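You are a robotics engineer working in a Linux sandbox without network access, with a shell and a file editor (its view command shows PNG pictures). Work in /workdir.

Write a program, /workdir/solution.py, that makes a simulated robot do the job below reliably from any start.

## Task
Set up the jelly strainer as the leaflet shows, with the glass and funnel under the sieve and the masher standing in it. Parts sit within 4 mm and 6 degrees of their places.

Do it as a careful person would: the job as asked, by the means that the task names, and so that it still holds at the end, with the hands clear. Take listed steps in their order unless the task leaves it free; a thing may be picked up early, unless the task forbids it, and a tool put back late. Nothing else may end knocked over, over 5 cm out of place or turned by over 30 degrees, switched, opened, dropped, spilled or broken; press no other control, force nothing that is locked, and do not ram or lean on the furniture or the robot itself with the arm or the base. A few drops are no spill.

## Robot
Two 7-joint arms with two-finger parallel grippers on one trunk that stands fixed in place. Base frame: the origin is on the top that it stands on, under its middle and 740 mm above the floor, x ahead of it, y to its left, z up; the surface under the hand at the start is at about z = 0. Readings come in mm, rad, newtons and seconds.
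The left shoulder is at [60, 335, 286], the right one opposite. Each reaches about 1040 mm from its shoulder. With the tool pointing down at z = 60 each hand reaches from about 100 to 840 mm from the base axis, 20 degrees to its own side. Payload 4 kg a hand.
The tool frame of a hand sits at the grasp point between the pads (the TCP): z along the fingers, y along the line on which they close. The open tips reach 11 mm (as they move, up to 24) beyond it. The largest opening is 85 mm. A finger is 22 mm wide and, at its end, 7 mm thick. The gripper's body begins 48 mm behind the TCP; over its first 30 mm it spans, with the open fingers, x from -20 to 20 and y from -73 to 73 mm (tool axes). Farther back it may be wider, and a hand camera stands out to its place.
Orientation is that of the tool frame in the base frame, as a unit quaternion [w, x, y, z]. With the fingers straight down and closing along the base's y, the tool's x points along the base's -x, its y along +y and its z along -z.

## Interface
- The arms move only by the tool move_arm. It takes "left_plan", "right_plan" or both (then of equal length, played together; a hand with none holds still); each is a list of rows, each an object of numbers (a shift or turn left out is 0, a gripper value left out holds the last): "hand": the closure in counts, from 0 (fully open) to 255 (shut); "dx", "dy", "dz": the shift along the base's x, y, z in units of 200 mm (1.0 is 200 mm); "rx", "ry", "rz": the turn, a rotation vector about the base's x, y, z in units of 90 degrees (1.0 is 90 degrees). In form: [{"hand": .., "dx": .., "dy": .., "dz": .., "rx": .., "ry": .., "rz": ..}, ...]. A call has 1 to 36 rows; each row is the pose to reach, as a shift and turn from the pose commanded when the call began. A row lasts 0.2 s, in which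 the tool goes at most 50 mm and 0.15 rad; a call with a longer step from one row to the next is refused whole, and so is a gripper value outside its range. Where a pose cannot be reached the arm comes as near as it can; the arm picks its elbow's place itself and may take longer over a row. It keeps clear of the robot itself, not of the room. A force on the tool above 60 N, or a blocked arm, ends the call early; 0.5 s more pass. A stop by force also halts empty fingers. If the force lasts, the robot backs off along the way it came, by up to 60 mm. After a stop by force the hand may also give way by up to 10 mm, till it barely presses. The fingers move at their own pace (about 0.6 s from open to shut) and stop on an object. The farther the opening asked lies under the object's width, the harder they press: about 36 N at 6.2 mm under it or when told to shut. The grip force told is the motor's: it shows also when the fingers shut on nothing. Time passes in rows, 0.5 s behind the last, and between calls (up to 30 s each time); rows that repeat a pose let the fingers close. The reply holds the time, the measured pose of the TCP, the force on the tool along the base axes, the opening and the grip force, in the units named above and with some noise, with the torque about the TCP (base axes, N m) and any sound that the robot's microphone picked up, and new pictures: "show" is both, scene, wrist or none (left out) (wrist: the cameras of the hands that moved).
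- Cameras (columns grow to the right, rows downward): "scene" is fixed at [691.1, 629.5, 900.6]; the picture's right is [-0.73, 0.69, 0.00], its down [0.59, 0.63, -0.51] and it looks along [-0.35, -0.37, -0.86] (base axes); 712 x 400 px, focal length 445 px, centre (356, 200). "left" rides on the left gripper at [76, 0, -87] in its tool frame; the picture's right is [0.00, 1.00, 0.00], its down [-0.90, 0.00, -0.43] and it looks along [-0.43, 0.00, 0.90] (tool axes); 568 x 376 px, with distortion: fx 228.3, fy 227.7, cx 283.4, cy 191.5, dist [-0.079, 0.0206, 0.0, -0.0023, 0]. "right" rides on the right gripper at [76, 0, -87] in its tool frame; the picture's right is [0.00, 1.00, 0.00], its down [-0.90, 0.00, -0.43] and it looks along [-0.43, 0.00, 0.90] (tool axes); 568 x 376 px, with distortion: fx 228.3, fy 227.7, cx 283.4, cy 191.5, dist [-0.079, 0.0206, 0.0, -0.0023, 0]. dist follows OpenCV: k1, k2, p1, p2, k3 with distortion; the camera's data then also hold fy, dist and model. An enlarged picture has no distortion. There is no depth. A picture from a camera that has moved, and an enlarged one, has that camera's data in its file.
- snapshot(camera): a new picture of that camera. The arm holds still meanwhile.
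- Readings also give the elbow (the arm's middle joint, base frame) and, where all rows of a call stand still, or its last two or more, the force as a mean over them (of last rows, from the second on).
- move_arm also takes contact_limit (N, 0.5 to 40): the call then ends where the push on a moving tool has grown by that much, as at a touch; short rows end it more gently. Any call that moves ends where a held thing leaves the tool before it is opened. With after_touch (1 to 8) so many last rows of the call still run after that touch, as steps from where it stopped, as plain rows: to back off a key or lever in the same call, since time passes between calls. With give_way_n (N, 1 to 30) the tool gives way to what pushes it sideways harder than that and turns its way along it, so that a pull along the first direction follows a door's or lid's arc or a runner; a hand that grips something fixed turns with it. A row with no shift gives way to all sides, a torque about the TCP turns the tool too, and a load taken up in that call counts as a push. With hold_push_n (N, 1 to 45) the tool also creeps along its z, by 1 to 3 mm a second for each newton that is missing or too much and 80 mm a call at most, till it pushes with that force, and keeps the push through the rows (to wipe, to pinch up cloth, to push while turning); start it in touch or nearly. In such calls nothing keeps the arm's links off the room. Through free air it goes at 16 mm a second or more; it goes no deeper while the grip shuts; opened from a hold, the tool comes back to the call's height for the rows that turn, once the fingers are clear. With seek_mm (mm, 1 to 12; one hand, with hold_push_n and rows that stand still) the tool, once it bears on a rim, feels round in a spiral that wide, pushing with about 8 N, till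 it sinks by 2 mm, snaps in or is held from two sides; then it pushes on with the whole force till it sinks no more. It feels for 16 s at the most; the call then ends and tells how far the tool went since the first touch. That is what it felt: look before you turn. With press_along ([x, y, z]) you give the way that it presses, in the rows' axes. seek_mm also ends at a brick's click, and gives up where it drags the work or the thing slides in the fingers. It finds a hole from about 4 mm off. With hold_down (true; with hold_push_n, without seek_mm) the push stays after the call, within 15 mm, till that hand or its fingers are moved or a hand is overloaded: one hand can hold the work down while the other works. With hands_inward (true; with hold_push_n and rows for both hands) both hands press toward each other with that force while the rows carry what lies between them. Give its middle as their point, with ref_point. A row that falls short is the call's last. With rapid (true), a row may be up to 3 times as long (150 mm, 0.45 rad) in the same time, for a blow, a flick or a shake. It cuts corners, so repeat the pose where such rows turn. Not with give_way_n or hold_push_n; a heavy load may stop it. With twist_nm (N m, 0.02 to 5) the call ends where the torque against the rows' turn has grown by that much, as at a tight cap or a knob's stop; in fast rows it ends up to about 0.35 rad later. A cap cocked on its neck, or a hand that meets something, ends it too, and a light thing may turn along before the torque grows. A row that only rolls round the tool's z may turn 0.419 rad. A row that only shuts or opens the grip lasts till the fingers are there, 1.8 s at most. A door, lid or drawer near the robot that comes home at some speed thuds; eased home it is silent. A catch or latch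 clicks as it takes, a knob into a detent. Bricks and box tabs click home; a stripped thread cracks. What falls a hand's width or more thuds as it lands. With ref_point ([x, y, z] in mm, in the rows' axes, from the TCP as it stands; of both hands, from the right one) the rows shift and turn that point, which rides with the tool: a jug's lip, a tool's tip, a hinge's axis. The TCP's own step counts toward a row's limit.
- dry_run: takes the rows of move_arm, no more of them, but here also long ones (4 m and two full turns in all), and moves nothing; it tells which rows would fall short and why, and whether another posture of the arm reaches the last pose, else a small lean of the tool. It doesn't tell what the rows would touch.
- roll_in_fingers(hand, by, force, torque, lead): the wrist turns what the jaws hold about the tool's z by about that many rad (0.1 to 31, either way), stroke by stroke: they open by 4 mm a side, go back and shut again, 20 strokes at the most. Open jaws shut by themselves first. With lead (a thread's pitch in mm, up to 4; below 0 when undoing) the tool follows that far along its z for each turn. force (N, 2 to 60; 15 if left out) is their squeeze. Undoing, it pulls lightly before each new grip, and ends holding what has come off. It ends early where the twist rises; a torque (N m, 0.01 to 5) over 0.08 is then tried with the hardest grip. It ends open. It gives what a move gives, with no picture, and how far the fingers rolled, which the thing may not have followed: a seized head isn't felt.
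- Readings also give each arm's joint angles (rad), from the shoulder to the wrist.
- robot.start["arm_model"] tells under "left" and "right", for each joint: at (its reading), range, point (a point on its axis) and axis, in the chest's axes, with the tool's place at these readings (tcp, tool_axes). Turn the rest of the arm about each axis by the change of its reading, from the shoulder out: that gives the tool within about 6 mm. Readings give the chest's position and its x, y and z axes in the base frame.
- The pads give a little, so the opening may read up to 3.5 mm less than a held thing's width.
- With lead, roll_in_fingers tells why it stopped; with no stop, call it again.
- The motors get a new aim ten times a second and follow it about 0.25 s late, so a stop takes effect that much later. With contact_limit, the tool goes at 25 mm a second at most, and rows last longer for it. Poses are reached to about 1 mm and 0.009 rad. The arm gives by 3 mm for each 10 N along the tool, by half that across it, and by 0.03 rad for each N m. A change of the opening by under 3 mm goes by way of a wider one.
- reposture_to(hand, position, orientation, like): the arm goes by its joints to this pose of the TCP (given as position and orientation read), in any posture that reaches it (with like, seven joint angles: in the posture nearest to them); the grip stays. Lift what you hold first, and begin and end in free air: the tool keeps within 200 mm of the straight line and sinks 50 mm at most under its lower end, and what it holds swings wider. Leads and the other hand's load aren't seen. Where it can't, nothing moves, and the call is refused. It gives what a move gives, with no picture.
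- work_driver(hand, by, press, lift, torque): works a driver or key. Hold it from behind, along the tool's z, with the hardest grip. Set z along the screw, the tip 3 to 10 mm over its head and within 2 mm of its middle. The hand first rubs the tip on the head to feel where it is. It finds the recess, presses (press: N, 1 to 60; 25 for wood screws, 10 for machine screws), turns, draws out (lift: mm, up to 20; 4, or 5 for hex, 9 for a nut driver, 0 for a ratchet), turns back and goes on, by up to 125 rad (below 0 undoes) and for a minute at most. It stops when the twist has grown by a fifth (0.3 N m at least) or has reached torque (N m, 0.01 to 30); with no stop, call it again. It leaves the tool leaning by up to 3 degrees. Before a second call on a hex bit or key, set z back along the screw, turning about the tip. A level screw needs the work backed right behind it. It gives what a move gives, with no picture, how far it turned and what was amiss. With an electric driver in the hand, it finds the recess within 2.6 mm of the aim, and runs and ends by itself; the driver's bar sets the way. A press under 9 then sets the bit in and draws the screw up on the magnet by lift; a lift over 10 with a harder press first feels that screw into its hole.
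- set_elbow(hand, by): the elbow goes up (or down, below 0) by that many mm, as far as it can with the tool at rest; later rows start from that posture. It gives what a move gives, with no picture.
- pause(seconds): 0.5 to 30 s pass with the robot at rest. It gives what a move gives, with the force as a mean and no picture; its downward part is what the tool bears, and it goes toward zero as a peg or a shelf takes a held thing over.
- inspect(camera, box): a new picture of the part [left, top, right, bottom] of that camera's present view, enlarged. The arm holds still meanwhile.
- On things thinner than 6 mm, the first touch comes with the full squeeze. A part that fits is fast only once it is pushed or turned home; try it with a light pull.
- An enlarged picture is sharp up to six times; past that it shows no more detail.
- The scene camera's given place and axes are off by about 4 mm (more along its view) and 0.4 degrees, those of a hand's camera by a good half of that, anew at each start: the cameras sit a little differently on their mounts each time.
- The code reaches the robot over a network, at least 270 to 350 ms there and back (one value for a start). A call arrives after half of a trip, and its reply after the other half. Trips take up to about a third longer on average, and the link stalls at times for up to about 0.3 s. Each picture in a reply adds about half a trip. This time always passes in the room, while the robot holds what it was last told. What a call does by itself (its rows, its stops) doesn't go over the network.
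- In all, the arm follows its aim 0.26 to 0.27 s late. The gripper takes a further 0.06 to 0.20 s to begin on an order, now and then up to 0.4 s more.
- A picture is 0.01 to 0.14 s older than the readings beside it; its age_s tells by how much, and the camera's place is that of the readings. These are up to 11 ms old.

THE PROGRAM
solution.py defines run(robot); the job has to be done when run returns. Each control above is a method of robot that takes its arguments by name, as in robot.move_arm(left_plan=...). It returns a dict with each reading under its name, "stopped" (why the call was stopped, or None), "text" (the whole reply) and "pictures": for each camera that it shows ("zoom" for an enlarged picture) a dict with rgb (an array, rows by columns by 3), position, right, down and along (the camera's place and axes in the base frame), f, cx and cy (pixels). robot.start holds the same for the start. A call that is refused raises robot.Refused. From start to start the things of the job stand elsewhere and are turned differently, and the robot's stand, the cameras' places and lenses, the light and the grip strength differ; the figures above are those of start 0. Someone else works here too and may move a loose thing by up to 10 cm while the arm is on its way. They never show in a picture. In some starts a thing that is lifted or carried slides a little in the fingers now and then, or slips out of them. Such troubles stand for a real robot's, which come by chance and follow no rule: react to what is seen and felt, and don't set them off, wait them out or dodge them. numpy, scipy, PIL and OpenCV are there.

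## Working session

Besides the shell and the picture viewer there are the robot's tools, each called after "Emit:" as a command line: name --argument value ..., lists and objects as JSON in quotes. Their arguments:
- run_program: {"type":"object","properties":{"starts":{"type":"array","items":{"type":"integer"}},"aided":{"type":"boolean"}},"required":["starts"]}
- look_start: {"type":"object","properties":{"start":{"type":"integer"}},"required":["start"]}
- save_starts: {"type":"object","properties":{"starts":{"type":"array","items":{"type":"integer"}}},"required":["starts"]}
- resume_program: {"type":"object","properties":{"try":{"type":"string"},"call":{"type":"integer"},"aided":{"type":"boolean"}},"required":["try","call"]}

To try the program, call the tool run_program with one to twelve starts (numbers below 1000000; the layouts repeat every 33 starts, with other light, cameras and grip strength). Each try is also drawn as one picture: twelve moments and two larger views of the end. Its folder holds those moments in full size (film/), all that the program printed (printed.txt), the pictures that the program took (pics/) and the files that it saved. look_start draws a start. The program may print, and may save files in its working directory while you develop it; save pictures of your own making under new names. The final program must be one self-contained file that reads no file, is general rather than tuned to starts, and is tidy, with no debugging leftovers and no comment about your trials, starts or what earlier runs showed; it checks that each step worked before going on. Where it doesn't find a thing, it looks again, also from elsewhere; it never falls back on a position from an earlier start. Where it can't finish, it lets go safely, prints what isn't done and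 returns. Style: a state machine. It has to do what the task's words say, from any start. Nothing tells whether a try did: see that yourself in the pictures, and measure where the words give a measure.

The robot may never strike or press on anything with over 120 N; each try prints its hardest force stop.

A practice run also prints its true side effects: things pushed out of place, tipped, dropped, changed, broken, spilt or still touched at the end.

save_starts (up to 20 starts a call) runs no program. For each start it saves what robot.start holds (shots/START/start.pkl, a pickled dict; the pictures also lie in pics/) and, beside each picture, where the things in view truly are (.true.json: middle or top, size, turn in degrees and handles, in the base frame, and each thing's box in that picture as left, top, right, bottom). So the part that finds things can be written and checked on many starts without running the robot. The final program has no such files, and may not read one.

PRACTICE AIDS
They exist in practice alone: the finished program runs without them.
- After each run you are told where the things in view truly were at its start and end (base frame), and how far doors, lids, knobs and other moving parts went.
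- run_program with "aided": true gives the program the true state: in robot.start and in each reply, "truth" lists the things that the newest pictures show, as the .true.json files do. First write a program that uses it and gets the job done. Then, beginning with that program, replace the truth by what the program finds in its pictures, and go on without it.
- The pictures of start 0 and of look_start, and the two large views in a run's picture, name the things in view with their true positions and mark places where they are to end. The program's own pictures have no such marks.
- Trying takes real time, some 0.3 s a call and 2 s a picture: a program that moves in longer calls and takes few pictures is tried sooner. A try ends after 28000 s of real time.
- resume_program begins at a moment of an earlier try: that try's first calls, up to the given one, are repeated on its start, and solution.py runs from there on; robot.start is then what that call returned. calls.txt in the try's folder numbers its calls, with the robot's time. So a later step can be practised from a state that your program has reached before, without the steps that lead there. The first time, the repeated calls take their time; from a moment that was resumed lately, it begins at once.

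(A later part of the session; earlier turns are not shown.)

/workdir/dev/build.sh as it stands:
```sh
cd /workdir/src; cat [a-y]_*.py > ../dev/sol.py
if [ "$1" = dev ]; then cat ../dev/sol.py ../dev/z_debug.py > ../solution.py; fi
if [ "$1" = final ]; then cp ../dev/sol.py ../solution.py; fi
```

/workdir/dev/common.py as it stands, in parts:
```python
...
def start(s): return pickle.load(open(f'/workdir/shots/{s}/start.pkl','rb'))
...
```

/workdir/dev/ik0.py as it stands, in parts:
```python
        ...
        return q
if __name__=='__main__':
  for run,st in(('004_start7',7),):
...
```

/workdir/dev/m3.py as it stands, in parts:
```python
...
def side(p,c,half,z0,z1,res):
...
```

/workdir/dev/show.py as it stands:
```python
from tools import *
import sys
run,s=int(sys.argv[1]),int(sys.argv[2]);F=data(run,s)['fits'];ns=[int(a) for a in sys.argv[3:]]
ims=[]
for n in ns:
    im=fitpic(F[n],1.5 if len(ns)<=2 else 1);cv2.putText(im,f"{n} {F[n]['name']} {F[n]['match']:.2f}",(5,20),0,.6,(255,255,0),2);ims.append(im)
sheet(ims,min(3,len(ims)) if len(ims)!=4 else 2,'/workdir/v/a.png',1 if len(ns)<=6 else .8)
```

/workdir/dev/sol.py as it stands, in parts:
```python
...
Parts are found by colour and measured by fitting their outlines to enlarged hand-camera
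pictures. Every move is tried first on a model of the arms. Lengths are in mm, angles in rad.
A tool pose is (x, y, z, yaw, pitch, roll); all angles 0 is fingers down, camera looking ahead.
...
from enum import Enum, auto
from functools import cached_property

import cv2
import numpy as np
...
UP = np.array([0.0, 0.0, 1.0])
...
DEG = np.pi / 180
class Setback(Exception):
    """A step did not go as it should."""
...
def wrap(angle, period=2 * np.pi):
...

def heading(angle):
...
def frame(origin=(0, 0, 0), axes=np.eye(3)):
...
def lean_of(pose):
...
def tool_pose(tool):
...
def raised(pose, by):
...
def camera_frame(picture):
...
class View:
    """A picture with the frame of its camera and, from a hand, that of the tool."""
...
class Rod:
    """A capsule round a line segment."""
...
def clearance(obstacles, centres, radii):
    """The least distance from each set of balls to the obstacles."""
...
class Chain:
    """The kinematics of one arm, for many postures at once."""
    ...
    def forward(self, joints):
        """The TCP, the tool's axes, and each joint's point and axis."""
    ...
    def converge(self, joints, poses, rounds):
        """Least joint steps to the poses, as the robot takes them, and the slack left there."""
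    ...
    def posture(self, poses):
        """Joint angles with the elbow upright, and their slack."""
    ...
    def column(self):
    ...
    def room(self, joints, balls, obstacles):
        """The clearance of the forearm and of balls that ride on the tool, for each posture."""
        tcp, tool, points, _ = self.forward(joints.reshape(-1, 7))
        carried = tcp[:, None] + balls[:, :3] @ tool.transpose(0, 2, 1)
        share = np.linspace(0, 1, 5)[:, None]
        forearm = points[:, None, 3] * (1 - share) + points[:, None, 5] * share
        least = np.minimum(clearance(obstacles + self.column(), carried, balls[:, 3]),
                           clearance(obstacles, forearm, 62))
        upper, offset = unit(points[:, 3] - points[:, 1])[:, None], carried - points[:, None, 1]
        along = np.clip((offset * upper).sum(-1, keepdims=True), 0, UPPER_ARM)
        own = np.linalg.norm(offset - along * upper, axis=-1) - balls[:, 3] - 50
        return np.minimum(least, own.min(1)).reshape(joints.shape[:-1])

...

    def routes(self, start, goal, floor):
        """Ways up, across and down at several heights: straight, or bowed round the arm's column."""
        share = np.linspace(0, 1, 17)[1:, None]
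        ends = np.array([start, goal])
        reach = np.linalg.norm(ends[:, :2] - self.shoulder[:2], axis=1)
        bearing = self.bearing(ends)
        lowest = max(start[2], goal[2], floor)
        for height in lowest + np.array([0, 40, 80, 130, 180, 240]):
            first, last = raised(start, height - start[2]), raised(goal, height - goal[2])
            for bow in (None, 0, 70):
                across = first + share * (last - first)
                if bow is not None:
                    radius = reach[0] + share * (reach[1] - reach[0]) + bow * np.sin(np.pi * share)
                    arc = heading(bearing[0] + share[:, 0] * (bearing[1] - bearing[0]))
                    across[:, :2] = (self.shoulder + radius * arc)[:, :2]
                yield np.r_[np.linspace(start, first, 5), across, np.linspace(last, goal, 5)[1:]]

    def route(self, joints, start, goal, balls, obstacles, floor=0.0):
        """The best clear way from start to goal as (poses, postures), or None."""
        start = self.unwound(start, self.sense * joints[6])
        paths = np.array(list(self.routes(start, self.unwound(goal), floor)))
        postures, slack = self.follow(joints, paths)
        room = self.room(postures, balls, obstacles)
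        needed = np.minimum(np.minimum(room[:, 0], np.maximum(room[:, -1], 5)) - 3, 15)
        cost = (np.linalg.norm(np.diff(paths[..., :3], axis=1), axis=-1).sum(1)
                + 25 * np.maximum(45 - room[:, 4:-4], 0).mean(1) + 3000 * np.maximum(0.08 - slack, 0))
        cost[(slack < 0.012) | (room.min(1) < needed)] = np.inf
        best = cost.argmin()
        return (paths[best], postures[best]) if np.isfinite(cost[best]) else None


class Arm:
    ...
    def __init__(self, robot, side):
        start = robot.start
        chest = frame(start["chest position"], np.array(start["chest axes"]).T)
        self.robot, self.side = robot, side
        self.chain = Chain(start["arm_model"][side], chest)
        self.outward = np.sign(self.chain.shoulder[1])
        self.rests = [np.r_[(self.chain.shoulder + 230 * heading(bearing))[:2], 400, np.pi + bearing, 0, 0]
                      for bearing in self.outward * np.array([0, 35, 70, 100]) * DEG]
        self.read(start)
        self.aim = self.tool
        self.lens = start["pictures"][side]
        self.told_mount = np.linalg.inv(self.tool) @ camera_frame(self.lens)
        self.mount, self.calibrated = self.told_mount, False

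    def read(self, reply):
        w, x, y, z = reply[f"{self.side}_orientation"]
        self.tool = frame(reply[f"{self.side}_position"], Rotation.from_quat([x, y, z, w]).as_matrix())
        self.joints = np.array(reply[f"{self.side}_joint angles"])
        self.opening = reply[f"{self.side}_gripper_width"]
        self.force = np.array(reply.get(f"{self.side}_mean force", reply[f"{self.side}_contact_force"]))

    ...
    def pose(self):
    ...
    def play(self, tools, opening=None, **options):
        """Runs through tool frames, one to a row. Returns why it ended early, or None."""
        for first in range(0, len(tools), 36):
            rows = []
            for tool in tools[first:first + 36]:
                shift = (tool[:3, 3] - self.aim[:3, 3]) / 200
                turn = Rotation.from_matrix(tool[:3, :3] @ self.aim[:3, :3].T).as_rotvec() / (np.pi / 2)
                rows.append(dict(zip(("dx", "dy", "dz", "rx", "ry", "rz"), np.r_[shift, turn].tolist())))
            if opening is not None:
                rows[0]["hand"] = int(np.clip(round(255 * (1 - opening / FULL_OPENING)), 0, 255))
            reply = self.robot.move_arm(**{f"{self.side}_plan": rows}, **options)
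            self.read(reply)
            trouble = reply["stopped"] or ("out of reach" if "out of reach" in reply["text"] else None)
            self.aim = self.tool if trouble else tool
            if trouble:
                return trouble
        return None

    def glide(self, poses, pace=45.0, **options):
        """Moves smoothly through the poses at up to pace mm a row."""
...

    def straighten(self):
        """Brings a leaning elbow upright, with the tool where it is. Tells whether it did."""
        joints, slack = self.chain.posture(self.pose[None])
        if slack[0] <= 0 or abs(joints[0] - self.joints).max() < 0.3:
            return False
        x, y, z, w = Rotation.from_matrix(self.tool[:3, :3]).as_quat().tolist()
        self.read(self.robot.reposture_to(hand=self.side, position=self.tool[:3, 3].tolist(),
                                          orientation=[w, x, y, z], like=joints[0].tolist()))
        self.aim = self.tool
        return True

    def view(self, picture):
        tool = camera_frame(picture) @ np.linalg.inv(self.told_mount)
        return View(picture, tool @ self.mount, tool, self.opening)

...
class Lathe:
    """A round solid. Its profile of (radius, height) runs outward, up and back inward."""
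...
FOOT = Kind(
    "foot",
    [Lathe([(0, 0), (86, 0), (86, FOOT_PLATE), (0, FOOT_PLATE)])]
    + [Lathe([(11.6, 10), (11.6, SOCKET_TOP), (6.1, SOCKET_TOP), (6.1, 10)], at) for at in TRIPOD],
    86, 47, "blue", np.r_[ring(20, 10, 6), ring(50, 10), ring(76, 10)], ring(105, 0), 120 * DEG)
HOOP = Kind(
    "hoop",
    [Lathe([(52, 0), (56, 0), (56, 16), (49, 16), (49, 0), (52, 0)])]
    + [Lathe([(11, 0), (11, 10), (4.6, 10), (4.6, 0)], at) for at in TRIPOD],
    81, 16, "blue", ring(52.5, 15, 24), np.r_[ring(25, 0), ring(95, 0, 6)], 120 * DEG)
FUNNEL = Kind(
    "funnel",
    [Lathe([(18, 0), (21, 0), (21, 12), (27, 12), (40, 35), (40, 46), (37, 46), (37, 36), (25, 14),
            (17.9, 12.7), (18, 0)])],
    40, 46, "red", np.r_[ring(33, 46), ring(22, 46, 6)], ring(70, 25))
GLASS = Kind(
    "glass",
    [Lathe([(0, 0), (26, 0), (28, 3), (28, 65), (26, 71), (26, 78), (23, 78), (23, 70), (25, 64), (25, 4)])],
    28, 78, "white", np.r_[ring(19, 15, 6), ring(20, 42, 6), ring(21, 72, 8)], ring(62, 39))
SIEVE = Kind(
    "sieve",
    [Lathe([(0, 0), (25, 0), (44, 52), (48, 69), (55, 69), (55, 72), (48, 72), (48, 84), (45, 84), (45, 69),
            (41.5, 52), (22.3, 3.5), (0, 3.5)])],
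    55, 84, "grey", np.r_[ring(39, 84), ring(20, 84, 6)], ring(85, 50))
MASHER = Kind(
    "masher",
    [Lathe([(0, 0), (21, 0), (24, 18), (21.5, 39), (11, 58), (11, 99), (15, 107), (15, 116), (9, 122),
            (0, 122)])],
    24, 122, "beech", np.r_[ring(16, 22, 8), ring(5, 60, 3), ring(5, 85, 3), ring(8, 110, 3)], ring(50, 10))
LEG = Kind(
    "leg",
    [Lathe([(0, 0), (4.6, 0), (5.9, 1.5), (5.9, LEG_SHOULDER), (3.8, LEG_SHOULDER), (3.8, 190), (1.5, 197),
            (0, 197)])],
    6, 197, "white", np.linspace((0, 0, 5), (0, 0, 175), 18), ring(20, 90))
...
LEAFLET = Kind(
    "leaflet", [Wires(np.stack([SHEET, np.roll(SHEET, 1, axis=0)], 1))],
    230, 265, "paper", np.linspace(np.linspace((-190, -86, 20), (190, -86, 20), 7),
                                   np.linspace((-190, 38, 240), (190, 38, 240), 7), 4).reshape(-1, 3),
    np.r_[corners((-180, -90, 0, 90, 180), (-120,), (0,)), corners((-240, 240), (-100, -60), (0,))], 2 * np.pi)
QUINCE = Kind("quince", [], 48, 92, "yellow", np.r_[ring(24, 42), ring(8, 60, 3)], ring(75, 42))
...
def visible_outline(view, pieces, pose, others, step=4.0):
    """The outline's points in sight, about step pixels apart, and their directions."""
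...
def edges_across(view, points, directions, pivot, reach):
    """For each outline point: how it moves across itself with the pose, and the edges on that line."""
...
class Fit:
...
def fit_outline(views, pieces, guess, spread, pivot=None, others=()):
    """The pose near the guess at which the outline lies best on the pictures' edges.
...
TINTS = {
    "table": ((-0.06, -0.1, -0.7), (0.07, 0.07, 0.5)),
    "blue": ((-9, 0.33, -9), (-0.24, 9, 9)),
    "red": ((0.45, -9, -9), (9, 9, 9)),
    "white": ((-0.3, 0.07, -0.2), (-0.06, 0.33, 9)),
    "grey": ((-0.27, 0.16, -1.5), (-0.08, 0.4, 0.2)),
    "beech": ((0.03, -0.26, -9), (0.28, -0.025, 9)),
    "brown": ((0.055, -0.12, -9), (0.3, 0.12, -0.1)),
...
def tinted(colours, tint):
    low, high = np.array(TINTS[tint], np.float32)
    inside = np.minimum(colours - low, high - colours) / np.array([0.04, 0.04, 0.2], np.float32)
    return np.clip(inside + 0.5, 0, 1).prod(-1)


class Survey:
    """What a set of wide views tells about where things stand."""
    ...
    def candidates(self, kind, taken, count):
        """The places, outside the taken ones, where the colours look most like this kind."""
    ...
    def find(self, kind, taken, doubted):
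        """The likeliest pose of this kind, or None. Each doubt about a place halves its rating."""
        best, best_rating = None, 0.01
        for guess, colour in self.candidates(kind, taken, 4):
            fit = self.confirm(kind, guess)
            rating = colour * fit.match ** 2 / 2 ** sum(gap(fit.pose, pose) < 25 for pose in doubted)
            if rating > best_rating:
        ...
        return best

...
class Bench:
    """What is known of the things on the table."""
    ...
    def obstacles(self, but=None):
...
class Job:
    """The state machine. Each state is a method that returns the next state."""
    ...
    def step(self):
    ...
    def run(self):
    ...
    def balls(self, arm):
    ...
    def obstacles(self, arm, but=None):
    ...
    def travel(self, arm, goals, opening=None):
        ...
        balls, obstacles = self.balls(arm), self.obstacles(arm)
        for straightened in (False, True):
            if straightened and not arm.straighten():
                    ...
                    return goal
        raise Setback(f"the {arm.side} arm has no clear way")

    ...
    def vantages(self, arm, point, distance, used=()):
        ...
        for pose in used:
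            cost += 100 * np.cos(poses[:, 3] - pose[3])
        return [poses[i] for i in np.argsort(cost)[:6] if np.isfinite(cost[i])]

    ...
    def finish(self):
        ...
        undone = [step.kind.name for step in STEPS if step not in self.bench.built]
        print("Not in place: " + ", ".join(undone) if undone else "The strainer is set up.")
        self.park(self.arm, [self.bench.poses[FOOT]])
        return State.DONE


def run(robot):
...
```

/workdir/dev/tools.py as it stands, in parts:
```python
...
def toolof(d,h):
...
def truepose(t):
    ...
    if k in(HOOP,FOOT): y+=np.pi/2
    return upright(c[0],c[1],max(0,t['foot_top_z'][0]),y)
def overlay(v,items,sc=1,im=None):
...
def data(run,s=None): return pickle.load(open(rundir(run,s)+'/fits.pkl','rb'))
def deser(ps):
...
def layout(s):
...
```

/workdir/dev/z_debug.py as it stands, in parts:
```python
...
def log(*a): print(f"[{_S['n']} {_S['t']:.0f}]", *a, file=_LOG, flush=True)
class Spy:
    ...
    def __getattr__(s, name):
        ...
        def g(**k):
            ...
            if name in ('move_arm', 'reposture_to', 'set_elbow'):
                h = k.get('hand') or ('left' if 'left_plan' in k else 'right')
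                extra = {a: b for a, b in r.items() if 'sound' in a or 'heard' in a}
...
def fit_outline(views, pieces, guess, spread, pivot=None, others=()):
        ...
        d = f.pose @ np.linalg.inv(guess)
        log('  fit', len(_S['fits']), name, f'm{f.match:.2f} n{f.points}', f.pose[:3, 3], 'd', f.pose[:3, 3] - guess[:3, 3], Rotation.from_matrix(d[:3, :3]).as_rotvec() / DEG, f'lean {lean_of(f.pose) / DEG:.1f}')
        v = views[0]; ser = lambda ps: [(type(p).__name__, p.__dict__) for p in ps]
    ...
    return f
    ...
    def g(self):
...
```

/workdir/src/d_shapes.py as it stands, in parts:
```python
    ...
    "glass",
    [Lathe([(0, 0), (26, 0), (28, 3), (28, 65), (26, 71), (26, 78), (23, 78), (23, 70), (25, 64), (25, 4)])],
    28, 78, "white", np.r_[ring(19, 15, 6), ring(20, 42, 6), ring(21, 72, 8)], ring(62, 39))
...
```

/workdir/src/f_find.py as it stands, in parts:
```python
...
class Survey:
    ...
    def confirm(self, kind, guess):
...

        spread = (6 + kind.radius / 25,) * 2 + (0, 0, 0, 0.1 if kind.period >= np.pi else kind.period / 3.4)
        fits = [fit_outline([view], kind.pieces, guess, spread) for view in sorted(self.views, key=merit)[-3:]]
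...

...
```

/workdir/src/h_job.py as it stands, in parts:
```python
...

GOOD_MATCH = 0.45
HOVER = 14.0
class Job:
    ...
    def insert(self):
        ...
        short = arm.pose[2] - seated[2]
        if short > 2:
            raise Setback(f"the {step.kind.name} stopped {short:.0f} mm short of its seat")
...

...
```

```bash
cd /workdir && python - <<'E'
p='src/f_find.py';s=open(p).read()
s=s.replace('''    low, high = np.array(TINTS[tint], np.float32)
''','''    low, high = np.array(TINTS[tint], np.float32)
    if tint == "beech":  # shade alone makes the table nearly as red
        colours = colours + colours[..., 2:] * np.array([0.125, 0, 0], np.float32)
''')
s=s.replace('(0.03, -0.26, -9), (0.28, -0.025, 9)','(0.032, -0.26, -9), (0.22, -0.02, 9)')
s=s.replace("self.candidates(kind, taken, 4):\n            fit","self.candidates(kind, taken, 8 if kind is LEAFLET else 3):\n            fit")
open(p,'w').write(s)

p='src/c_motion.py';s=open(p).read()
a=s.index("    def routes");b=s.index("    def route(")
s=s[:a]+'''    def routes(self, start, goal, floor):
        """Ways up, across and down at several heights: straight, arched, or bowed round the column."""
        share = np.linspace(0, 1, 17)[1:, None]
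        hump, ends = np.sin(np.pi * share), np.array([start, goal])
        reach, bearing = np.linalg.norm(ends[:, :2] - self.shoulder[:2], axis=1), self.bearing(ends)
        for height, arch, bow in product(floor + np.array([0, 50, 110, 170, 260]), (0, 100), (None, 0, 70)):
            first, last = (raised(end, max(height - end[2], 0)) for end in ends)
            across = first + share * (last - first)
            across[:, :3] += arch * hump * UP
            if bow is not None:
                radius = reach[0] + share * (reach[1] - reach[0]) + bow * hump
                arc = heading(bearing[0] + share[:, 0] * (bearing[1] - bearing[0]))
                across[:, :2] = (self.shoulder + radius * arc)[:, :2]
            yield np.r_[np.linspace(start, first, 5), across, np.linspace(last, goal, 5)[1:]]

'''+s[b:]
s=s.replace('''        share = np.linspace(0, 1, 5)[:, None]
        forearm = points[:, None, 3] * (1 - share) + points[:, None, 5] * share
''','''        limbs = np.concatenate([np.linspace(points[:, 1], points[:, 3], 5, axis=1)[:, 2:4],
                                np.linspace(points[:, 3], points[:, 5], 5, axis=1)], 1)
''').replace("clearance(obstacles, forearm, 62)","clearance(obstacles, limbs, 62)").replace("clearance of the forearm and","clearance of the arm and")
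a=s.index("    def straighten");b=s.index("    def view(")
s=s[:a]+'''    def raise_elbow(self, balls, obstacles):
        """Brings a leaning elbow upright, if there is room for it."""
        joints, slack = self.chain.posture(self.pose[None])
        now, upright_elbow = self.chain.forward(np.r_[self.joints[None], joints])[2][:, 3]
        leaning = np.linalg.norm(upright_elbow - now) > 70 and upright_elbow[2] > now[2] + 2
        if leaning and slack[0] > 0 and self.chain.room(joints, balls, obstacles)[0] > 10:
            self.read(self.robot.set_elbow(hand=self.side, by=float(upright_elbow[2] - now[2] + 5)))

'''+s[b:]
open(p,'w').write(s)
p='src/a_head.py';s=open(p).read()
s=s.replace("from functools import cached_property\n","from functools import cached_property\nfrom itertools import product\n");open(p,'w').write(s)
p='src/h_job.py';s=open(p).read()
a=s.index("        for straightened in");b=s.index('        raise Setback(f"the {arm.side} arm has no')
s=s[:a]+'''        arm.raise_elbow(balls, obstacles)
        for goal in goals:
            way = arm.chain.route(arm.joints, arm.pose, goal, balls, obstacles, balls[:, 2].max() + 130)
            if way is not None:
                trouble = arm.glide(way[0], opening=opening)
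                if trouble:
                    raise Setback(trouble)
                return goal
'''+s[b:]
s=s.replace("cost += 100 * np.cos(poses[:, 3] - pose[3])","cost += 200 * np.exp(-wrap(poses[:, 3] - pose[3]) ** 2 / 3)")
open(p,'w').write(s)
E
sh dev/build.sh dev; cd dev; cat > mock.py <<'E'
from tools import *
import sol,sys,io,contextlib
class Refused(Exception):pass
class Fake:
    Refused=Refused
    def __init__(s,n):
        s.start=d=start(n);ch=frame(d["chest position"], np.array(d["chest axes"]).T)
        s.c={h:Chain(d['arm_model'][h],ch) for h in('left','right')};s.q={h:np.array(d[h+'_joint angles']) for h in s.c};s.T={h:toolof(d,h) for h in s.c};s.w={h:85. for h in s.c};s.t=0;s.elb=0
        s.M={h:np.linalg.inv(s.T[h])@camera_frame(d['pictures'][h]) for h in s.c};s.minslack=9;s.minroom=99
    def rep(s,text=''):
        r=dict(stopped=None,text=text)
        for h in s.c:
            x,y,z,w=Rotation.from_matrix(s.T[h][:3,:3]).as_quat()
            r.update({h+'_position':s.T[h][:3,3].copy(),h+'_orientation':[w,x,y,z],h+'_joint angles':s.q[h],h+'_gripper_width':s.w[h],h+'_contact_force':[0,0,0]})
        return r
    def move_arm(s,**k):
        h='left' if 'left_plan' in k else 'right';T0=s.T[h];text='';s.t+=.9
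        for r in k[h+'_plan']:
            T=frame(T0[:3,3]+200*np.array([r['dx'],r['dy'],r['dz']]),Rotation.from_rotvec(np.pi/2*np.array([r['rx'],r['ry'],r['rz']])).as_matrix()@T0[:3,:3])
            assert np.linalg.norm(T[:3,3]-s.T[h][:3,3])<=50 and Rotation.from_matrix(T[:3,:3]@s.T[h][:3,:3].T).magnitude()<=.15
            q,sl=s.c[h].converge(s.q[h][None],tool_pose(T)[None],3);s.q[h]=q[0];s.T[h]=T;s.t+=.2
            s.minslack=min(s.minslack,sl[0])
            if sl[0]<0:text='out of reach'
            if 'hand' in r: s.w[h]=85*(1-r['hand']/255) if r['hand']<255 else s.job.step.grip.width
        return s.rep(text)
    def pause(s,**k): s.t+=.9;return s.rep()
    def set_elbow(s,hand,by):
        q=s.c[hand].posture(tool_pose(s.T[hand])[None])[0][0];s.q[hand]=s.q[hand]+wrap(q-s.q[hand]);s.t+=3;s.elb+=1;return s.rep()
    def reposture_to(s,hand,position,orientation,like):
        s.q[hand]=np.array(like);s.t+=8;s.elb+=1;return s.rep()
    def snapshot(s,camera,box=None):
        C=s.T[camera]@s.M[camera];p=dict(s.start['pictures'][camera],position=C[:3,3],right=C[:3,0],down=C[:3,1],along=C[:3,2]);s.t+=.5
        return dict(pictures={camera:p,'zoom':p})
    inspect=snapshot
WALL={1:790,2:790,3:400,4:590,7:750,10:890,11:840,12:790,13:590,15:790,16:790,19:690,20:990,21:640,24:690,26:690,32:690,8:690,23:590,27:690,29:690,30:640}
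def trial(n,seed=0):
    T=layout(n);rng=np.random.default_rng(seed*100+n)
    if seed:
        for k in(GLASS,FUNNEL,HOOP,SIEVE,MASHER,FOOT):
            for _ in range(30):
                p=frame(heading(rng.uniform(0,7))*rng.uniform(30,100))@T[k][0];B=Bench();B.poses={a:b[0] for a,b in T.items() if a not in(k,LEG)}
                if clearance(B.obstacles()+[Rod((60,y,0),(60,y,99),50) for y in(330,-330)],(p[:3,3]+5*UP)[None],0)>k.radius+15 and p[0,3]>-40:T[k]=[p];break
    sol.fit_outline=lambda v,p,g,*a,**k:Fit(g,.9,100)
    sol.calibrate=lambda v,m,g:(m,g,0)
    Survey.find=lambda self,kind,*a:T[kind][0]
    Survey.candidates=lambda self,kind,*a:[(p,1) for p in T.get(QUINCE,[])]
    Survey.wall=lambda self,o:WALL.get(n%33,np.inf) if o>0 else np.inf
    R=Fake(n);J=R.job=Job(R);used=[];g=J.grasp
    def grasp(): used.append(J.arm.side[0]+(f'{J.arm.pose[4]/DEG:.0f}' if abs(J.arm.pose[4])>.05 else ''));return g()
    J.grasp=grasp;o=io.StringIO();t=time.time()
    with contextlib.redirect_stdout(o):J.run()
    return f"{n}/{seed} {' '.join(used)} t{R.t:.0f} e{R.elb} cpu{time.time()-t:.0f} sl{R.minslack:.2f} "+o.getvalue().replace('The strainer is set up.\n','').replace('\n','; ')[:230]
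def f(a):return trial(*a)
if __name__=='__main__':
    from multiprocessing import Pool
    seed=int(sys.argv[1]);ns=[int(a) for a in sys.argv[2:]] or list(range(33))+[36,69,135]
    with Pool(2) as P:
        for r in P.imap(f,[(n,seed) for n in ns]):print(r,flush=True)
E
OMP_NUM_THREADS=1 python mock.py 0
```

```text
0/0 r12 l l l l r r l t336 e8 cpu8 sl0.15 
1/0 l r r l l l l r t345 e7 cpu9 sl0.15 
2/0 r r-12 r r12 l l l l t379 e12 cpu10 sl0.03 approach: the right arm has no clear way; 
3/0 r-12 r-12 r r12 r-12 r r r t281 e4 cpu8 sl0.10 carry: the right arm has no clear way; carry: the right arm has no clear way; carry: the right arm has no clear way; 
4/0 r r r r r l l-12 r t327 e6 cpu7 sl0.11 
5/0 l-12 l-12 l l l r12 l l t342 e10 cpu8 sl0.07 
6/0 r12 l l l-12 l l-24 l l t317 e6 cpu7 sl0.10 
7/0 r r r l l l l l t321 e5 cpu8 sl0.07 
8/0 r r-12 r r l l l l t327 e4 cpu7 sl0.04 
9/0 r l-34 l l l l l l t318 e3 cpu6 sl0.10 
10/0 r-12 l-34 l-12 l l l l l t331 e7 cpu7 sl0.15 
11/0 r12 l-34 l l-12 l l l l t332 e8 cpu7 sl0.11 
12/0 r l-34 l l l l l l t325 e7 cpu8 sl0.16 
13/0 r r r r r l l r t343 e10 cpu9 sl0.12 
14/0 l-12 l-12 l l-12 l l l l t318 e5 cpu9 sl0.07 
15/0 r r24 l l l l l l t327 e7 cpu9 sl0.10 
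16/0 r-12 r l l l l l l t330 e7 cpu10 sl0.08 
17/0 l l l l l r l l t321 e6 cpu9 sl0.19 
18/0 l l l l l r12 l l t335 e9 cpu7 sl0.14 
19/0 r r r r l l l l t317 e5 cpu11 sl0.06 
20/0 r24 l-24 l l-24 l-12 l l l t325 e7 cpu7 sl0.12 
21/0 r r r r r-12 l l l t330 e7 cpu11 sl0.08 
22/0 r l l l l r r l t329 e7 cpu8 sl0.08 
23/0 r r-12 r r l l r-12 r t330 e7 cpu11 sl0.11 
24/0 r r-12 r r r l l l t357 e13 cpu9 sl0.13 
25/0 l l l l l l l l-24 t317 e5 cpu7 sl0.11 
26/0 r r r r r l r r t330 e7 cpu10 sl0.08 
27/0 r r r l l l l12 l t340 e9 cpu12 sl0.08 carry: the left arm has no clear way; carry: the left arm has no clear way; carry: the left arm has no clear way; 
28/0 l-12 l l l l r r l t340 e8 cpu8 sl0.16 
29/0 r r r r l l r r t313 e4 cpu8 sl0.06 
30/0 r r r l l l r r t332 e8 cpu6 sl0.08 
31/0 r12 l l l l r12 t262 e8 cpu5 sl0.09 carry: the right arm has no clear way; carry: the right arm has no clear way; carry: the right arm has no clear way; carry: the right arm has no clear way; Not in place: hoop, sieve, masher; 
32/0 r r r r r r l12 r t319 e4 cpu9 sl0.05 
36/0 r-12 r24 r r12 r-12 r r r t280 e5 cpu5 sl0.05 
69/0 r-12 r-12 r r12 r-12 r r r t268 e2 cpu4 sl0.09 
135/0 r-12 r-12 r r12 r-12 r r r t275 e5 cpu4 sl0.08 
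```

Emit:
run_program --starts '[7]' --aided true

```text
start 7: the program ran to its end; ended at 238 s after 98 calls; force stops 0; side effects: none; picture: runs/011_start7/film.png
truly, at the start (base frame, mm): strainer foot middle [241.0, 59.0, 24.0], turned -89.0 degrees; strainer leg middle [414.0, 294.0, 107.0], turned -95.0 degrees; strainer leg middle [409.0, 244.0, 107.0], turned -95.0 degrees; strainer leg middle [405.0, 194.0, 107.0], turned -95.0 degrees; jelly glass middle [312.0, 198.0, 39.0], turned 0.0 degrees; jam funnel middle [230.0, 332.0, 23.0], turned 51.0 degrees; sieve hoop middle [185.0, -136.0, 8.0], turned 0.0 degrees; cone sieve middle [271.0, -305.0, 42.0], turned 90.0 degrees; wooden masher middle [407.0, -85.0, 61.0], turned 115.0 degrees; leg block middle [410.0, 244.0, 19.0], turned -95.0 degrees; leaflet middle [632.0, 39.0, 133.0], turned -96.0 degrees; windfall quince middle [603.0, -376.0, 42.0], turned -90.0 degrees; windfall quince middle [521.0, -461.0, 42.0], turned 10.0 degrees
truly, at the end (base frame, mm): strainer foot middle [241.0, 59.0, 24.0], turned -89.0 degrees; strainer leg middle [414.0, 294.0, 107.0], turned -95.0 degrees; strainer leg middle [409.0, 244.0, 107.0], turned -95.0 degrees; strainer leg middle [405.0, 194.0, 107.0], turned -95.0 degrees; jelly glass middle [312.0, 198.0, 39.0], turned 0.0 degrees; jam funnel middle [230.0, 332.0, 23.0], turned 51.0 degrees; sieve hoop middle [185.0, -136.0, 8.0], turned 0.0 degrees; cone sieve middle [271.0, -305.0, 42.0], turned 90.0 degrees; wooden masher middle [407.0, -85.0, 61.0], turned 115.0 degrees; windfall quince middle [521.0, -461.0, 42.0], turned 10.0 degrees
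approach: the glass is not where it was
approach: the glass is not where it was
approach: the glass is not where it was
approach: the glass is not where it was
Not in place: glass, funnel, leg, leg, leg, hoop, sieve, masher
```

```bash
cd /workdir; grep -E "set_|stock|fit.*glass|TEXT|calib" runs/011_start7/log.txt | cut -c1-250; cd dev; python show.py 11 7 12 13
```

```text
[12 24]   stock {'foot': (241, 61, 1), 'hoop': (187, -150, -30), 'funnel': (228, 334, 0), 'leg block': (409, 244, 85), 'sieve': (270, -303, 0), 'glass': (313, 197, 0), 'masher': (405, -82, 0), 'leaflet': (633, 40, -96)} 3 760.0 inf
[21 52]   calib [-0.09  1.68  1.55] [ 0.17 -0.1  -0.11] [241.6   58.84   0.  ] miss 0.08
[26 67]     set_ r 0  [207.5, 57.5, 207.9] F [0.2, 0.1, -0.6] w 85.3 0.1 q [ 1.01  0.39 -0.18  1.72 -0.01  1.07  1.97]  
[30 77]     set_ r 0  [247.9, 61.3, 133.1] F [-0.6, 0.1, 0.8] w 85.3 0.1 q [ 1.28  0.48  0.14  1.85  0.02  0.78 -1.17]  
[33 82]   calib [-1.47  0.32 -1.87] [ 0.09  0.15 -0.11] [241.49  59.93   0.  ] miss 0.11
[37 90]   fit 12 glass m0.42 n229 [312.62 199.23   0.  ] d [-0.82  2.57  0.  ] [0. 0. 0.] lean 0.0
[41 98]     set_ r 0  [312.1, 197.3, 201.5] F [0.0, 0.3, -0.5] w 85.3 0.2 q [ 1.11  0.74 -0.03  1.11  0.01  1.29  2.01]  
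[48 113]     set_ l 0  [137.6, 545.7, 399.1] F [0.2, 0.3, 0.5] w 85.4 0.0 q [-1.06 -0.21  0.13  1.74  0.02  1.61 -0.03]  
[54 122]   stock {'foot': (242, 59, 1), 'hoop': (187, -148, -30), 'funnel': (229, 333, 0), 'leg block': (410, 245, 85), 'sieve': (271, -302, 0), 'glass': (312, 199, 0), 'masher': (408, -84, 0), 'leaflet': (633, 39, -96)} 3 760.0 inf
[58 139]   fit 13 glass m0.40 n227 [312.57 199.28   0.  ] d [0.77 0.71 0.  ] [0. 0. 0.] lean 0.0
[73 166]   stock {'foot': (242, 59, 1), 'hoop': (187, -148, -29), 'funnel': (229, 333, 0), 'leg block': (410, 234, 61), 'sieve': (271, -302, 0), 'glass': (313, 199, 0), 'masher': (408, -84, 0), 'leaflet': (633, 40, -96)} 3 760.0 inf
[77 184]   fit 14 glass m0.41 n227 [312.51 199.23   0.  ] d [-0.17  0.02  0.  ] [0. 0. 0.] lean 0.0
[91 212]     set_ l 0  [230.3, 131.0, 379.8] F [-1.1, 0.3, 0.2] w 85.4 0.0 q [ 0.42 -0.12 -0.37  1.73 -0.04  1.53 -0.78]  
[93 214]   stock {'foot': (242, 61, 1), 'hoop': (187, -147, -30), 'funnel': (230, 333, 0), 'leg block': (406, 247, 61), 'sieve': (272, -303, 0), 'glass': (313, 198, 0), 'masher': (407, -82, 0), 'leaflet': (633, 40, -96)} 3 760.0 inf
[97 232]   fit 15 glass m0.42 n227 [312.59 199.22   0.  ] d [-0.23  1.3   0.  ] [0. 0. 0.] lean 0.0
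```

View /workdir/v/a.png

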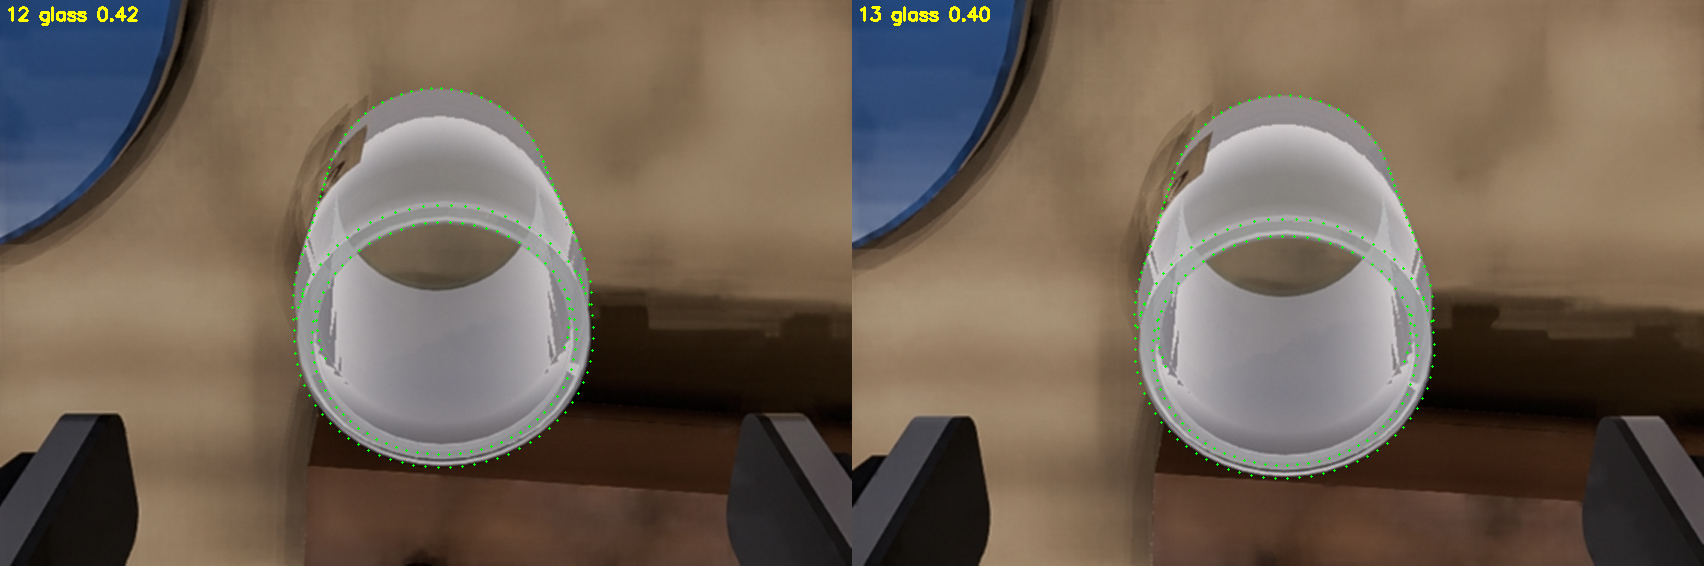

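```bash
cd /workdir; sed -i 's/^GOOD_MATCH = 0.45/GOOD_MATCH = 0.27/' src/h_job.py; sed -i 's/0.1 if kind.period >= np.pi else/24 \/ kind.radius if kind.period >= np.pi else/' src/f_find.py; sh dev/build.sh dev
cat > dev/brief.sh <<'E'
# usage: brief.sh run start
f=/workdir/runs/$(printf %03d $1)_start$2/log.txt
sed -n '/APPROACH/,$p' $f | grep -E "fit|SETB|contact|TEXT|REFUSED|GRASP|INSERT|CHECK|RECOV|Error|force|left the|sound" | sed -E 's/ q \[[^]]*\]//; s/ +/ /g; s/the force on the tool changed by as much as was asked/TOUCH/; s/cpu [0-9]+//; s/\{.contact_limit.: ([0-9]+)\}/cl\1/' | cut -c1-${3:-130}
E
```

```text
(no output)
```

Emit:
run_program --starts '[7]' --aided true

```text
start 7: the program ran to its end; ended at 169 s after 87 calls; force stops 0; side effects: strainer jar is still touched; picture: runs/012_start7/film.png
truly, at the start (base frame, mm): strainer foot middle [241.0, 59.0, 24.0], turned -89.0 degrees; strainer leg middle [414.0, 294.0, 107.0], turned -95.0 degrees; strainer leg middle [409.0, 244.0, 107.0], turned -95.0 degrees; strainer leg middle [405.0, 194.0, 107.0], turned -95.0 degrees; jelly glass middle [312.0, 198.0, 39.0], turned 0.0 degrees; jam funnel middle [230.0, 332.0, 23.0], turned 51.0 degrees; sieve hoop middle [185.0, -136.0, 8.0], turned 0.0 degrees; cone sieve middle [271.0, -305.0, 42.0], turned 90.0 degrees; wooden masher middle [407.0, -85.0, 61.0], turned 115.0 degrees; leg block middle [410.0, 244.0, 19.0], turned -95.0 degrees; leaflet middle [632.0, 39.0, 133.0], turned -96.0 degrees; windfall quince middle [603.0, -376.0, 42.0], turned -90.0 degrees; windfall quince middle [521.0, -461.0, 42.0], turned 10.0 degrees
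truly, at the end (base frame, mm): strainer foot middle [241.0, 59.0, 24.0], turned -89.0 degrees; strainer leg middle [414.0, 294.0, 107.0], turned -95.0 degrees; strainer leg middle [409.0, 244.0, 107.0], turned -95.0 degrees; strainer leg middle [405.0, 194.0, 107.0], turned -95.0 degrees; jelly glass middle [291.0, -331.0, 388.0], turned -180.0 degrees; jam funnel middle [230.0, 332.0, 23.0], turned 51.0 degrees; sieve hoop middle [185.0, -136.0, 8.0], turned 0.0 degrees; cone sieve middle [271.0, -305.0, 42.0], turned 90.0 degrees; wooden masher middle [407.0, -85.0, 61.0], turned 115.0 degrees; windfall quince middle [521.0, -461.0, 42.0], turned 10.0 degrees
insert: the glass stopped 4 mm short of its seat
insert: the glass stopped 4 mm short of its seat
insert: the glass stopped 4 mm short of its seat
insert: the glass stopped 4 mm short of its seat
Not in place: glass, funnel, leg, leg, leg, hoop, sieve, masher
```

```bash
cd /workdir; sh dev/brief.sh 12 7
```

```text
[37 92] fit 12 glass m0.41 n229 [312.68 199.38 0. ] d [-1.97 -0.71 0. ] [0. 0. 0.] lean 0.0
[37 92] GRASP glass 
[41 100] move r 10 cl4 [313.0, 199.0, 51.6] F [-0.3, 0.4, -0.6] w 79.8 0.0 
[42 100] fit 13 glass m0.38 n235 [312.91 199.42 0. ] d [0.23 0.04 0. ] [0. 0. 0.] lean 0.0
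[47 111] INSERT glass 
[48 111] fit 14 glass m0.58 n130 [241.79 60.35 31.92] d [-0.42 0.53 0.92] [-0.03 -0.11 -0. ] lean 0.1
[48 111] fit 15 glass m0.47 n144 [243.03 60.18 27.52] d [ 0.81 0.36 -3.48] [-0.21 0.09 -0. ] lean 0.2
[49 111] fit 16 foot m0.86 n161 [241.55 59.4 0. ] d [ 0.1 -0.56 0. ] [ 0. 0. -0.02] lean 0.0
[55 120] move r 5 cl5 [241.6, 58.4, 65.1] F [-0.3, 1.0, 0.5] w 52.5 24.3 stopped in row 5 (right hand): TOUCH; the commanded pose 
[55 120] SETBACK the glass stopped 4 mm short of its seat
[55 120] RECOVER glass 
[58 126] INSERT glass 
[59 126] fit 17 glass m0.58 n130 [243.47 60.08 30.89] d [-0.02 0.13 0.26] [-0.03 -0.09 -0. ] lean 0.2
[59 126] fit 18 glass m0.52 n135 [244.15 60.05 28.63] d [ 0.66 0.1 -2. ] [-0.05 -0.47 -0.01] lean 0.3
[60 126] fit 19 foot m0.83 n159 [241.47 59.47 0. ] d [-0.07 0.07 0. ] [0. 0. 0.01] lean 0.0
[66 135] move r 5 cl5 [242.4, 58.0, 65.1] F [0.0, 0.1, -0.1] w 52.5 23.9 stopped in row 4 (right hand): TOUCH; the commanded pose 
[66 135] SETBACK the glass stopped 4 mm short of its seat
[66 135] RECOVER glass 
[69 140] INSERT glass 
[70 140] fit 20 glass m0.58 n130 [242. 60.34 33.72] d [-0.28 -0.15 0.13] [-0.03 -0.06 0. ] lean 0.3
[70 140] fit 21 glass m0.60 n128 [242.06 60.36 34.33] d [-0.22 -0.13 0.74] [ 0.01 -1.33 0. ] lean 1.5
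[71 140] fit 22 foot m0.85 n161 [241.38 59.61 0. ] d [-0.1 0.14 0. ] [ 0. 0. -0.01] lean 0.0
[76 149] move r 5 cl5 [243.1, 59.5, 65.1] F [-0.8, 0.5, 0.2] w 52.5 23.7 stopped in row 5 (right hand): TOUCH; the commanded pose 
[76 149] SETBACK the glass stopped 4 mm short of its seat
[76 149] RECOVER glass 
[79 154] INSERT glass 
[80 154] fit 23 glass m0.58 n130 [241.61 58.99 31.46] d [ 0.22 0.16 -0.26] [-0.01 -0.17 -0. ] lean 0.1
[80 154] fit 24 glass m0.60 n128 [241.7 59.02 32.02] d [0.31 0.19 0.3 ] [ 0.04 -1.43 -0.01] lean 1.4
[81 154] fit 25 foot m0.85 n160 [241.47 59.53 0. ] d [ 0.09 -0.08 0. ] [0. 0. 0.02] lean 0.0
[86 162] move r 5 cl5 [242.7, 58.7, 65.0] F [-0.3, 0.5, -0.3] w 52.5 23.9 stopped in row 5 (right hand): TOUCH; the commanded pose
[86 162] SETBACK the glass stopped 4 mm short of its seat
```

```bash
cd /workdir/dev; sed -n '/^\[42 /,/^\[58 /p' ../runs/012_start7/log.txt | sed -E 's/ q \[[^]]*\]//; s/ +/ /g' | cut -c1-330; cat > prof.py <<'E'
from tools import *
from scipy.optimize import minimize
def score(F,pieces,width=1.0):
    tot=[];
    for f in F:
        v=f.setdefault('V',View(*f['view']));oth=f.setdefault('O',[(deser(p),w) for p,w in f['others']])
        pts,dirs=visible_outline(v,pieces,f['pose'],oth)
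        if len(pts)<8: continue
        sl,st,of=edges_across(v,pts,dirs,f['pose'],5);tot.append((st*np.exp(-.5*(of/width)**2)).max(1).mean())
    return np.mean(tot)
def tune(F,make,x,rounds=3,refit=True):
    x=np.array(x,float)
    for r,(step,w) in enumerate([(1,2),(.5,1.5),(.25,1),(.1,1)][-rounds:]):
        for _ in range(2):
            best=score(F,make(*x),w)
            for i in range(len(x)):
                for sg in(1,-1):
                    while True:
                        y=x.copy();y[i]+=sg*step;sc=score(F,make(*y),w)
                        if sc>best+5e-4:best,x=sc,y
                        else:break
            if refit:
                for f in F:f['pose']=fit_outline([f['V']],make(*x),f['pose'],np.array(f['spread'])*.5,f['pivot'],f['O']).pose
        print(x,round(score(F,make(*x)),3))
    return x
if __name__=='__main__':
    F=[f for r in(10,11,12) for f in data(r)['fits']]
    G=[f for f in F if f['name']=='glass' and f['match']>.3 and f['spread'][2]==0]
    tune(G,lambda r0,r1,z1,r2,z2,r3,z3,ri:[Lathe([(0,0),(r0,0),(r1,z1),(r2,z2),(r3,z3),(r3,78),(ri,78),(ri,70),(25,64),(25,4)])],[26,28,3,28,65,26,71,23],4)
    for f in data(12)['fits'][14:20]:print(f['call'],[(t['centre'],t['foot_top_z'],t.get('size')) for t in f['truth'] if 'glass' in t['name'] or 'foot' in t['name']])
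E
python prof.py; python show.py 12 7 13 14 16 8
```

```text
[42 100] fit 13 glass m0.38 n235 [312.91 199.42 0. ] d [0.23 0.04 0. ] [0. 0. 0.] lean 0.0
[43 102] move r 2 [313.1, 199.5, 52.0] F [0.5, 0.6, -0.5] w 52.5 24.0 
[44 104] move r 4 [312.3, 199.5, 71.2] F [-0.1, -0.2, -1.8] w 52.5 24.1 
[44 104] CARRY glass cpu 12
[45 106] set_ r 0 [312.4, 199.7, 71.7] F [0.7, -0.2, -0.5] w 52.5 24.1 
[46 109] move r 10 [242.3, 59.7, 82.7] F [-0.4, -0.3, -1.3] w 52.5 23.8 
[47 111] INSERT glass cpu 12
[48 111] fit 14 glass m0.58 n130 [241.79 60.35 31.92] d [-0.42 0.53 0.92] [-0.03 -0.11 -0. ] lean 0.1
[48 111] fit 15 glass m0.47 n144 [243.03 60.18 27.52] d [ 0.81 0.36 -3.48] [-0.21 0.09 -0. ] lean 0.2
[49 111] fit 16 foot m0.86 n161 [241.55 59.4 0. ] d [ 0.1 -0.56 0. ] [ 0. 0. -0.02] lean 0.0
[50 113] move r 3 [243.2, 59.5, 71.0] F [-0.5, -0.1, -1.5] w 52.5 23.8 
[51 114] move r 2 [241.8, 57.7, 71.7] F [0.4, 0.5, -0.4] w 52.5 23.7 
[52 116] move r 2 [242.0, 59.4, 73.2] F [-0.4, 0.7, -1.1] w 52.5 23.8 
[53 117] move r 2 [242.4, 59.2, 72.3] F [0.5, 0.3, -0.6] w 52.5 23.2 
[54 118] move r 2 [241.6, 58.6, 73.0] F [-0.7, 0.1, -0.8] w 52.5 23.2 
[55 120] move r 5 {'contact_limit': 5} [241.6, 58.4, 65.1] F [-0.3, 1.0, 0.5] w 52.5 24.3 stopped in row 5 (right hand): the force on the tool changed by as much as was asked; the commanded pose now lies on the row's line, as far along as the tool got 
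[55 120] SETBACK the glass stopped 4 mm short of its seat
[55 120] RECOVER glass cpu 12
[56 122] move r 6 [241.1, 59.0, 106.4] F [-0.2, -0.2, -1.2] w 52.5 23.8 
[56 122] CARRY glass cpu 12
[57 124] move r 5 [244.3, 59.8, 81.4] F [-0.4, 0.6, -1.4] w 52.5 23.7 
[58 126] INSERT glass cpu 12
[26. 28.  3. 28. 62. 26. 71. 23.] 0.423
[26.  28.   3.  28.  62.  25.5 71.  22.5] 0.62
[26.   28.    3.75 28.   62.   25.5  71.   22.5 ] 0.63
[26.   28.    3.75 28.   62.   25.5  71.   22.5 ] 0.63
48 [([241.0, 59.0, 24.0], [0.0, 47.0], [172.0, 172.0, 47.0]), ([242.0, 60.0, 70.0], [31.0, 109.0], [56.0, 56.0, 78.0])]
48 [([241.0, 59.0, 24.0], [0.0, 47.0], [172.0, 172.0, 47.0]), ([242.0, 60.0, 70.0], [31.0, 109.0], [56.0, 56.0, 78.0])]
49 [([241.0, 59.0, 24.0], [0.0, 47.0], [172.0, 172.0, 47.0]), ([242.0, 60.0, 70.0], [31.0, 109.0], [56.0, 56.0, 78.0])]
59 [([241.0, 59.0, 24.0], [0.0, 47.0], [172.0, 172.0, 47.0]), ([244.0, 60.0, 69.0], [29.0, 108.0], [56.0, 56.0, 78.0])]
59 [([241.0, 59.0, 24.0], [0.0, 47.0], [172.0, 172.0, 47.0]), ([244.0, 60.0, 69.0], [29.0, 108.0], [56.0, 56.0, 78.0])]
60 [([241.0, 59.0, 24.0], [0.0, 47.0], [172.0, 172.0, 47.0]), ([244.0, 60.0, 69.0], [29.0, 108.0], [56.0, 56.0, 78.0])]
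```

View /workdir/v/a.png

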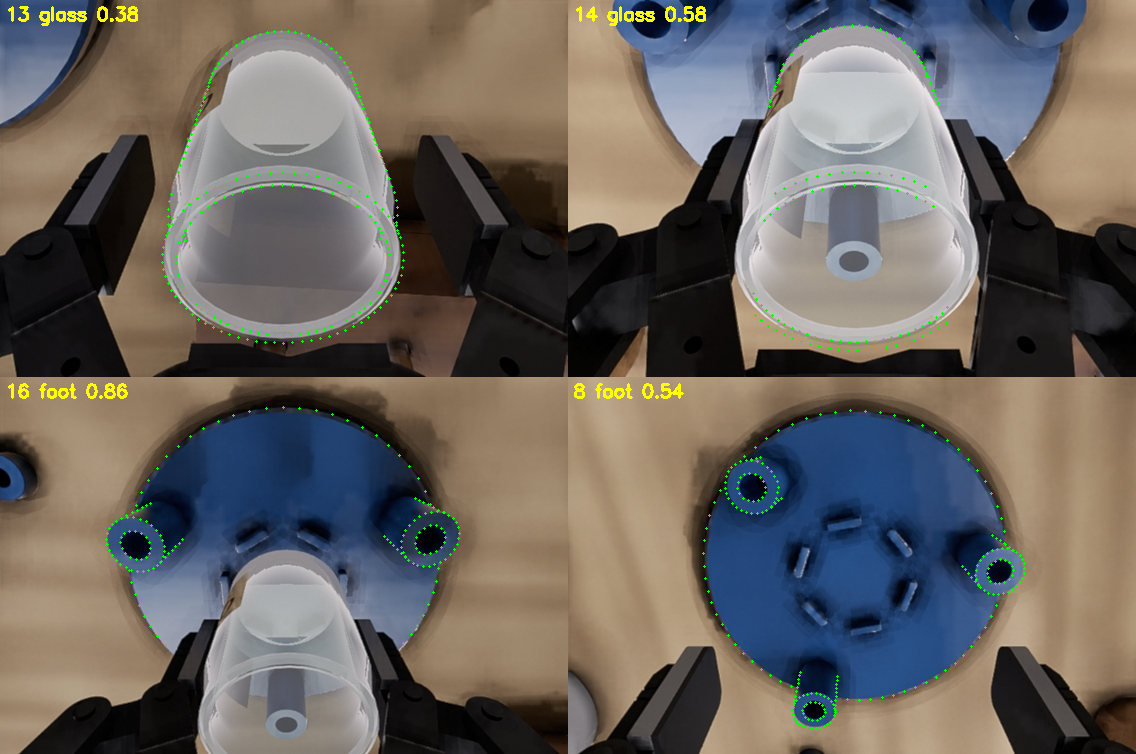

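```bash
cd /workdir; sed -i 's/if short > 2:/if short > 7:/' src/h_job.py; sed -i 's/(28, 3), (28, 65), (26, 71), (26, 78), (23, 78), (23, 70), (25, 64), (25, 4)/(28, 4), (28, 62), (25.5, 71), (25.5, 78), (22.5, 78), (22.5, 70), (25, 4)/' src/d_shapes.py
python - <<'E'
p='dev/z_debug.py';s=open(p).read()
s=s.replace("f'lean {lean_of(f.pose) / DEG:.1f}')","f'lean {lean_of(f.pose) / DEG:.1f}', *[('T', t['centre'][:2], t['foot_top_z']) for t in _S['truth'] if t['name'].endswith(name) and np.linalg.norm(t['centre'][:2] - f.pose[:2, 3]) < 20])")
open(p,'w').write(s)
E
sh dev/build.sh dev
```

```text
(no output)
```

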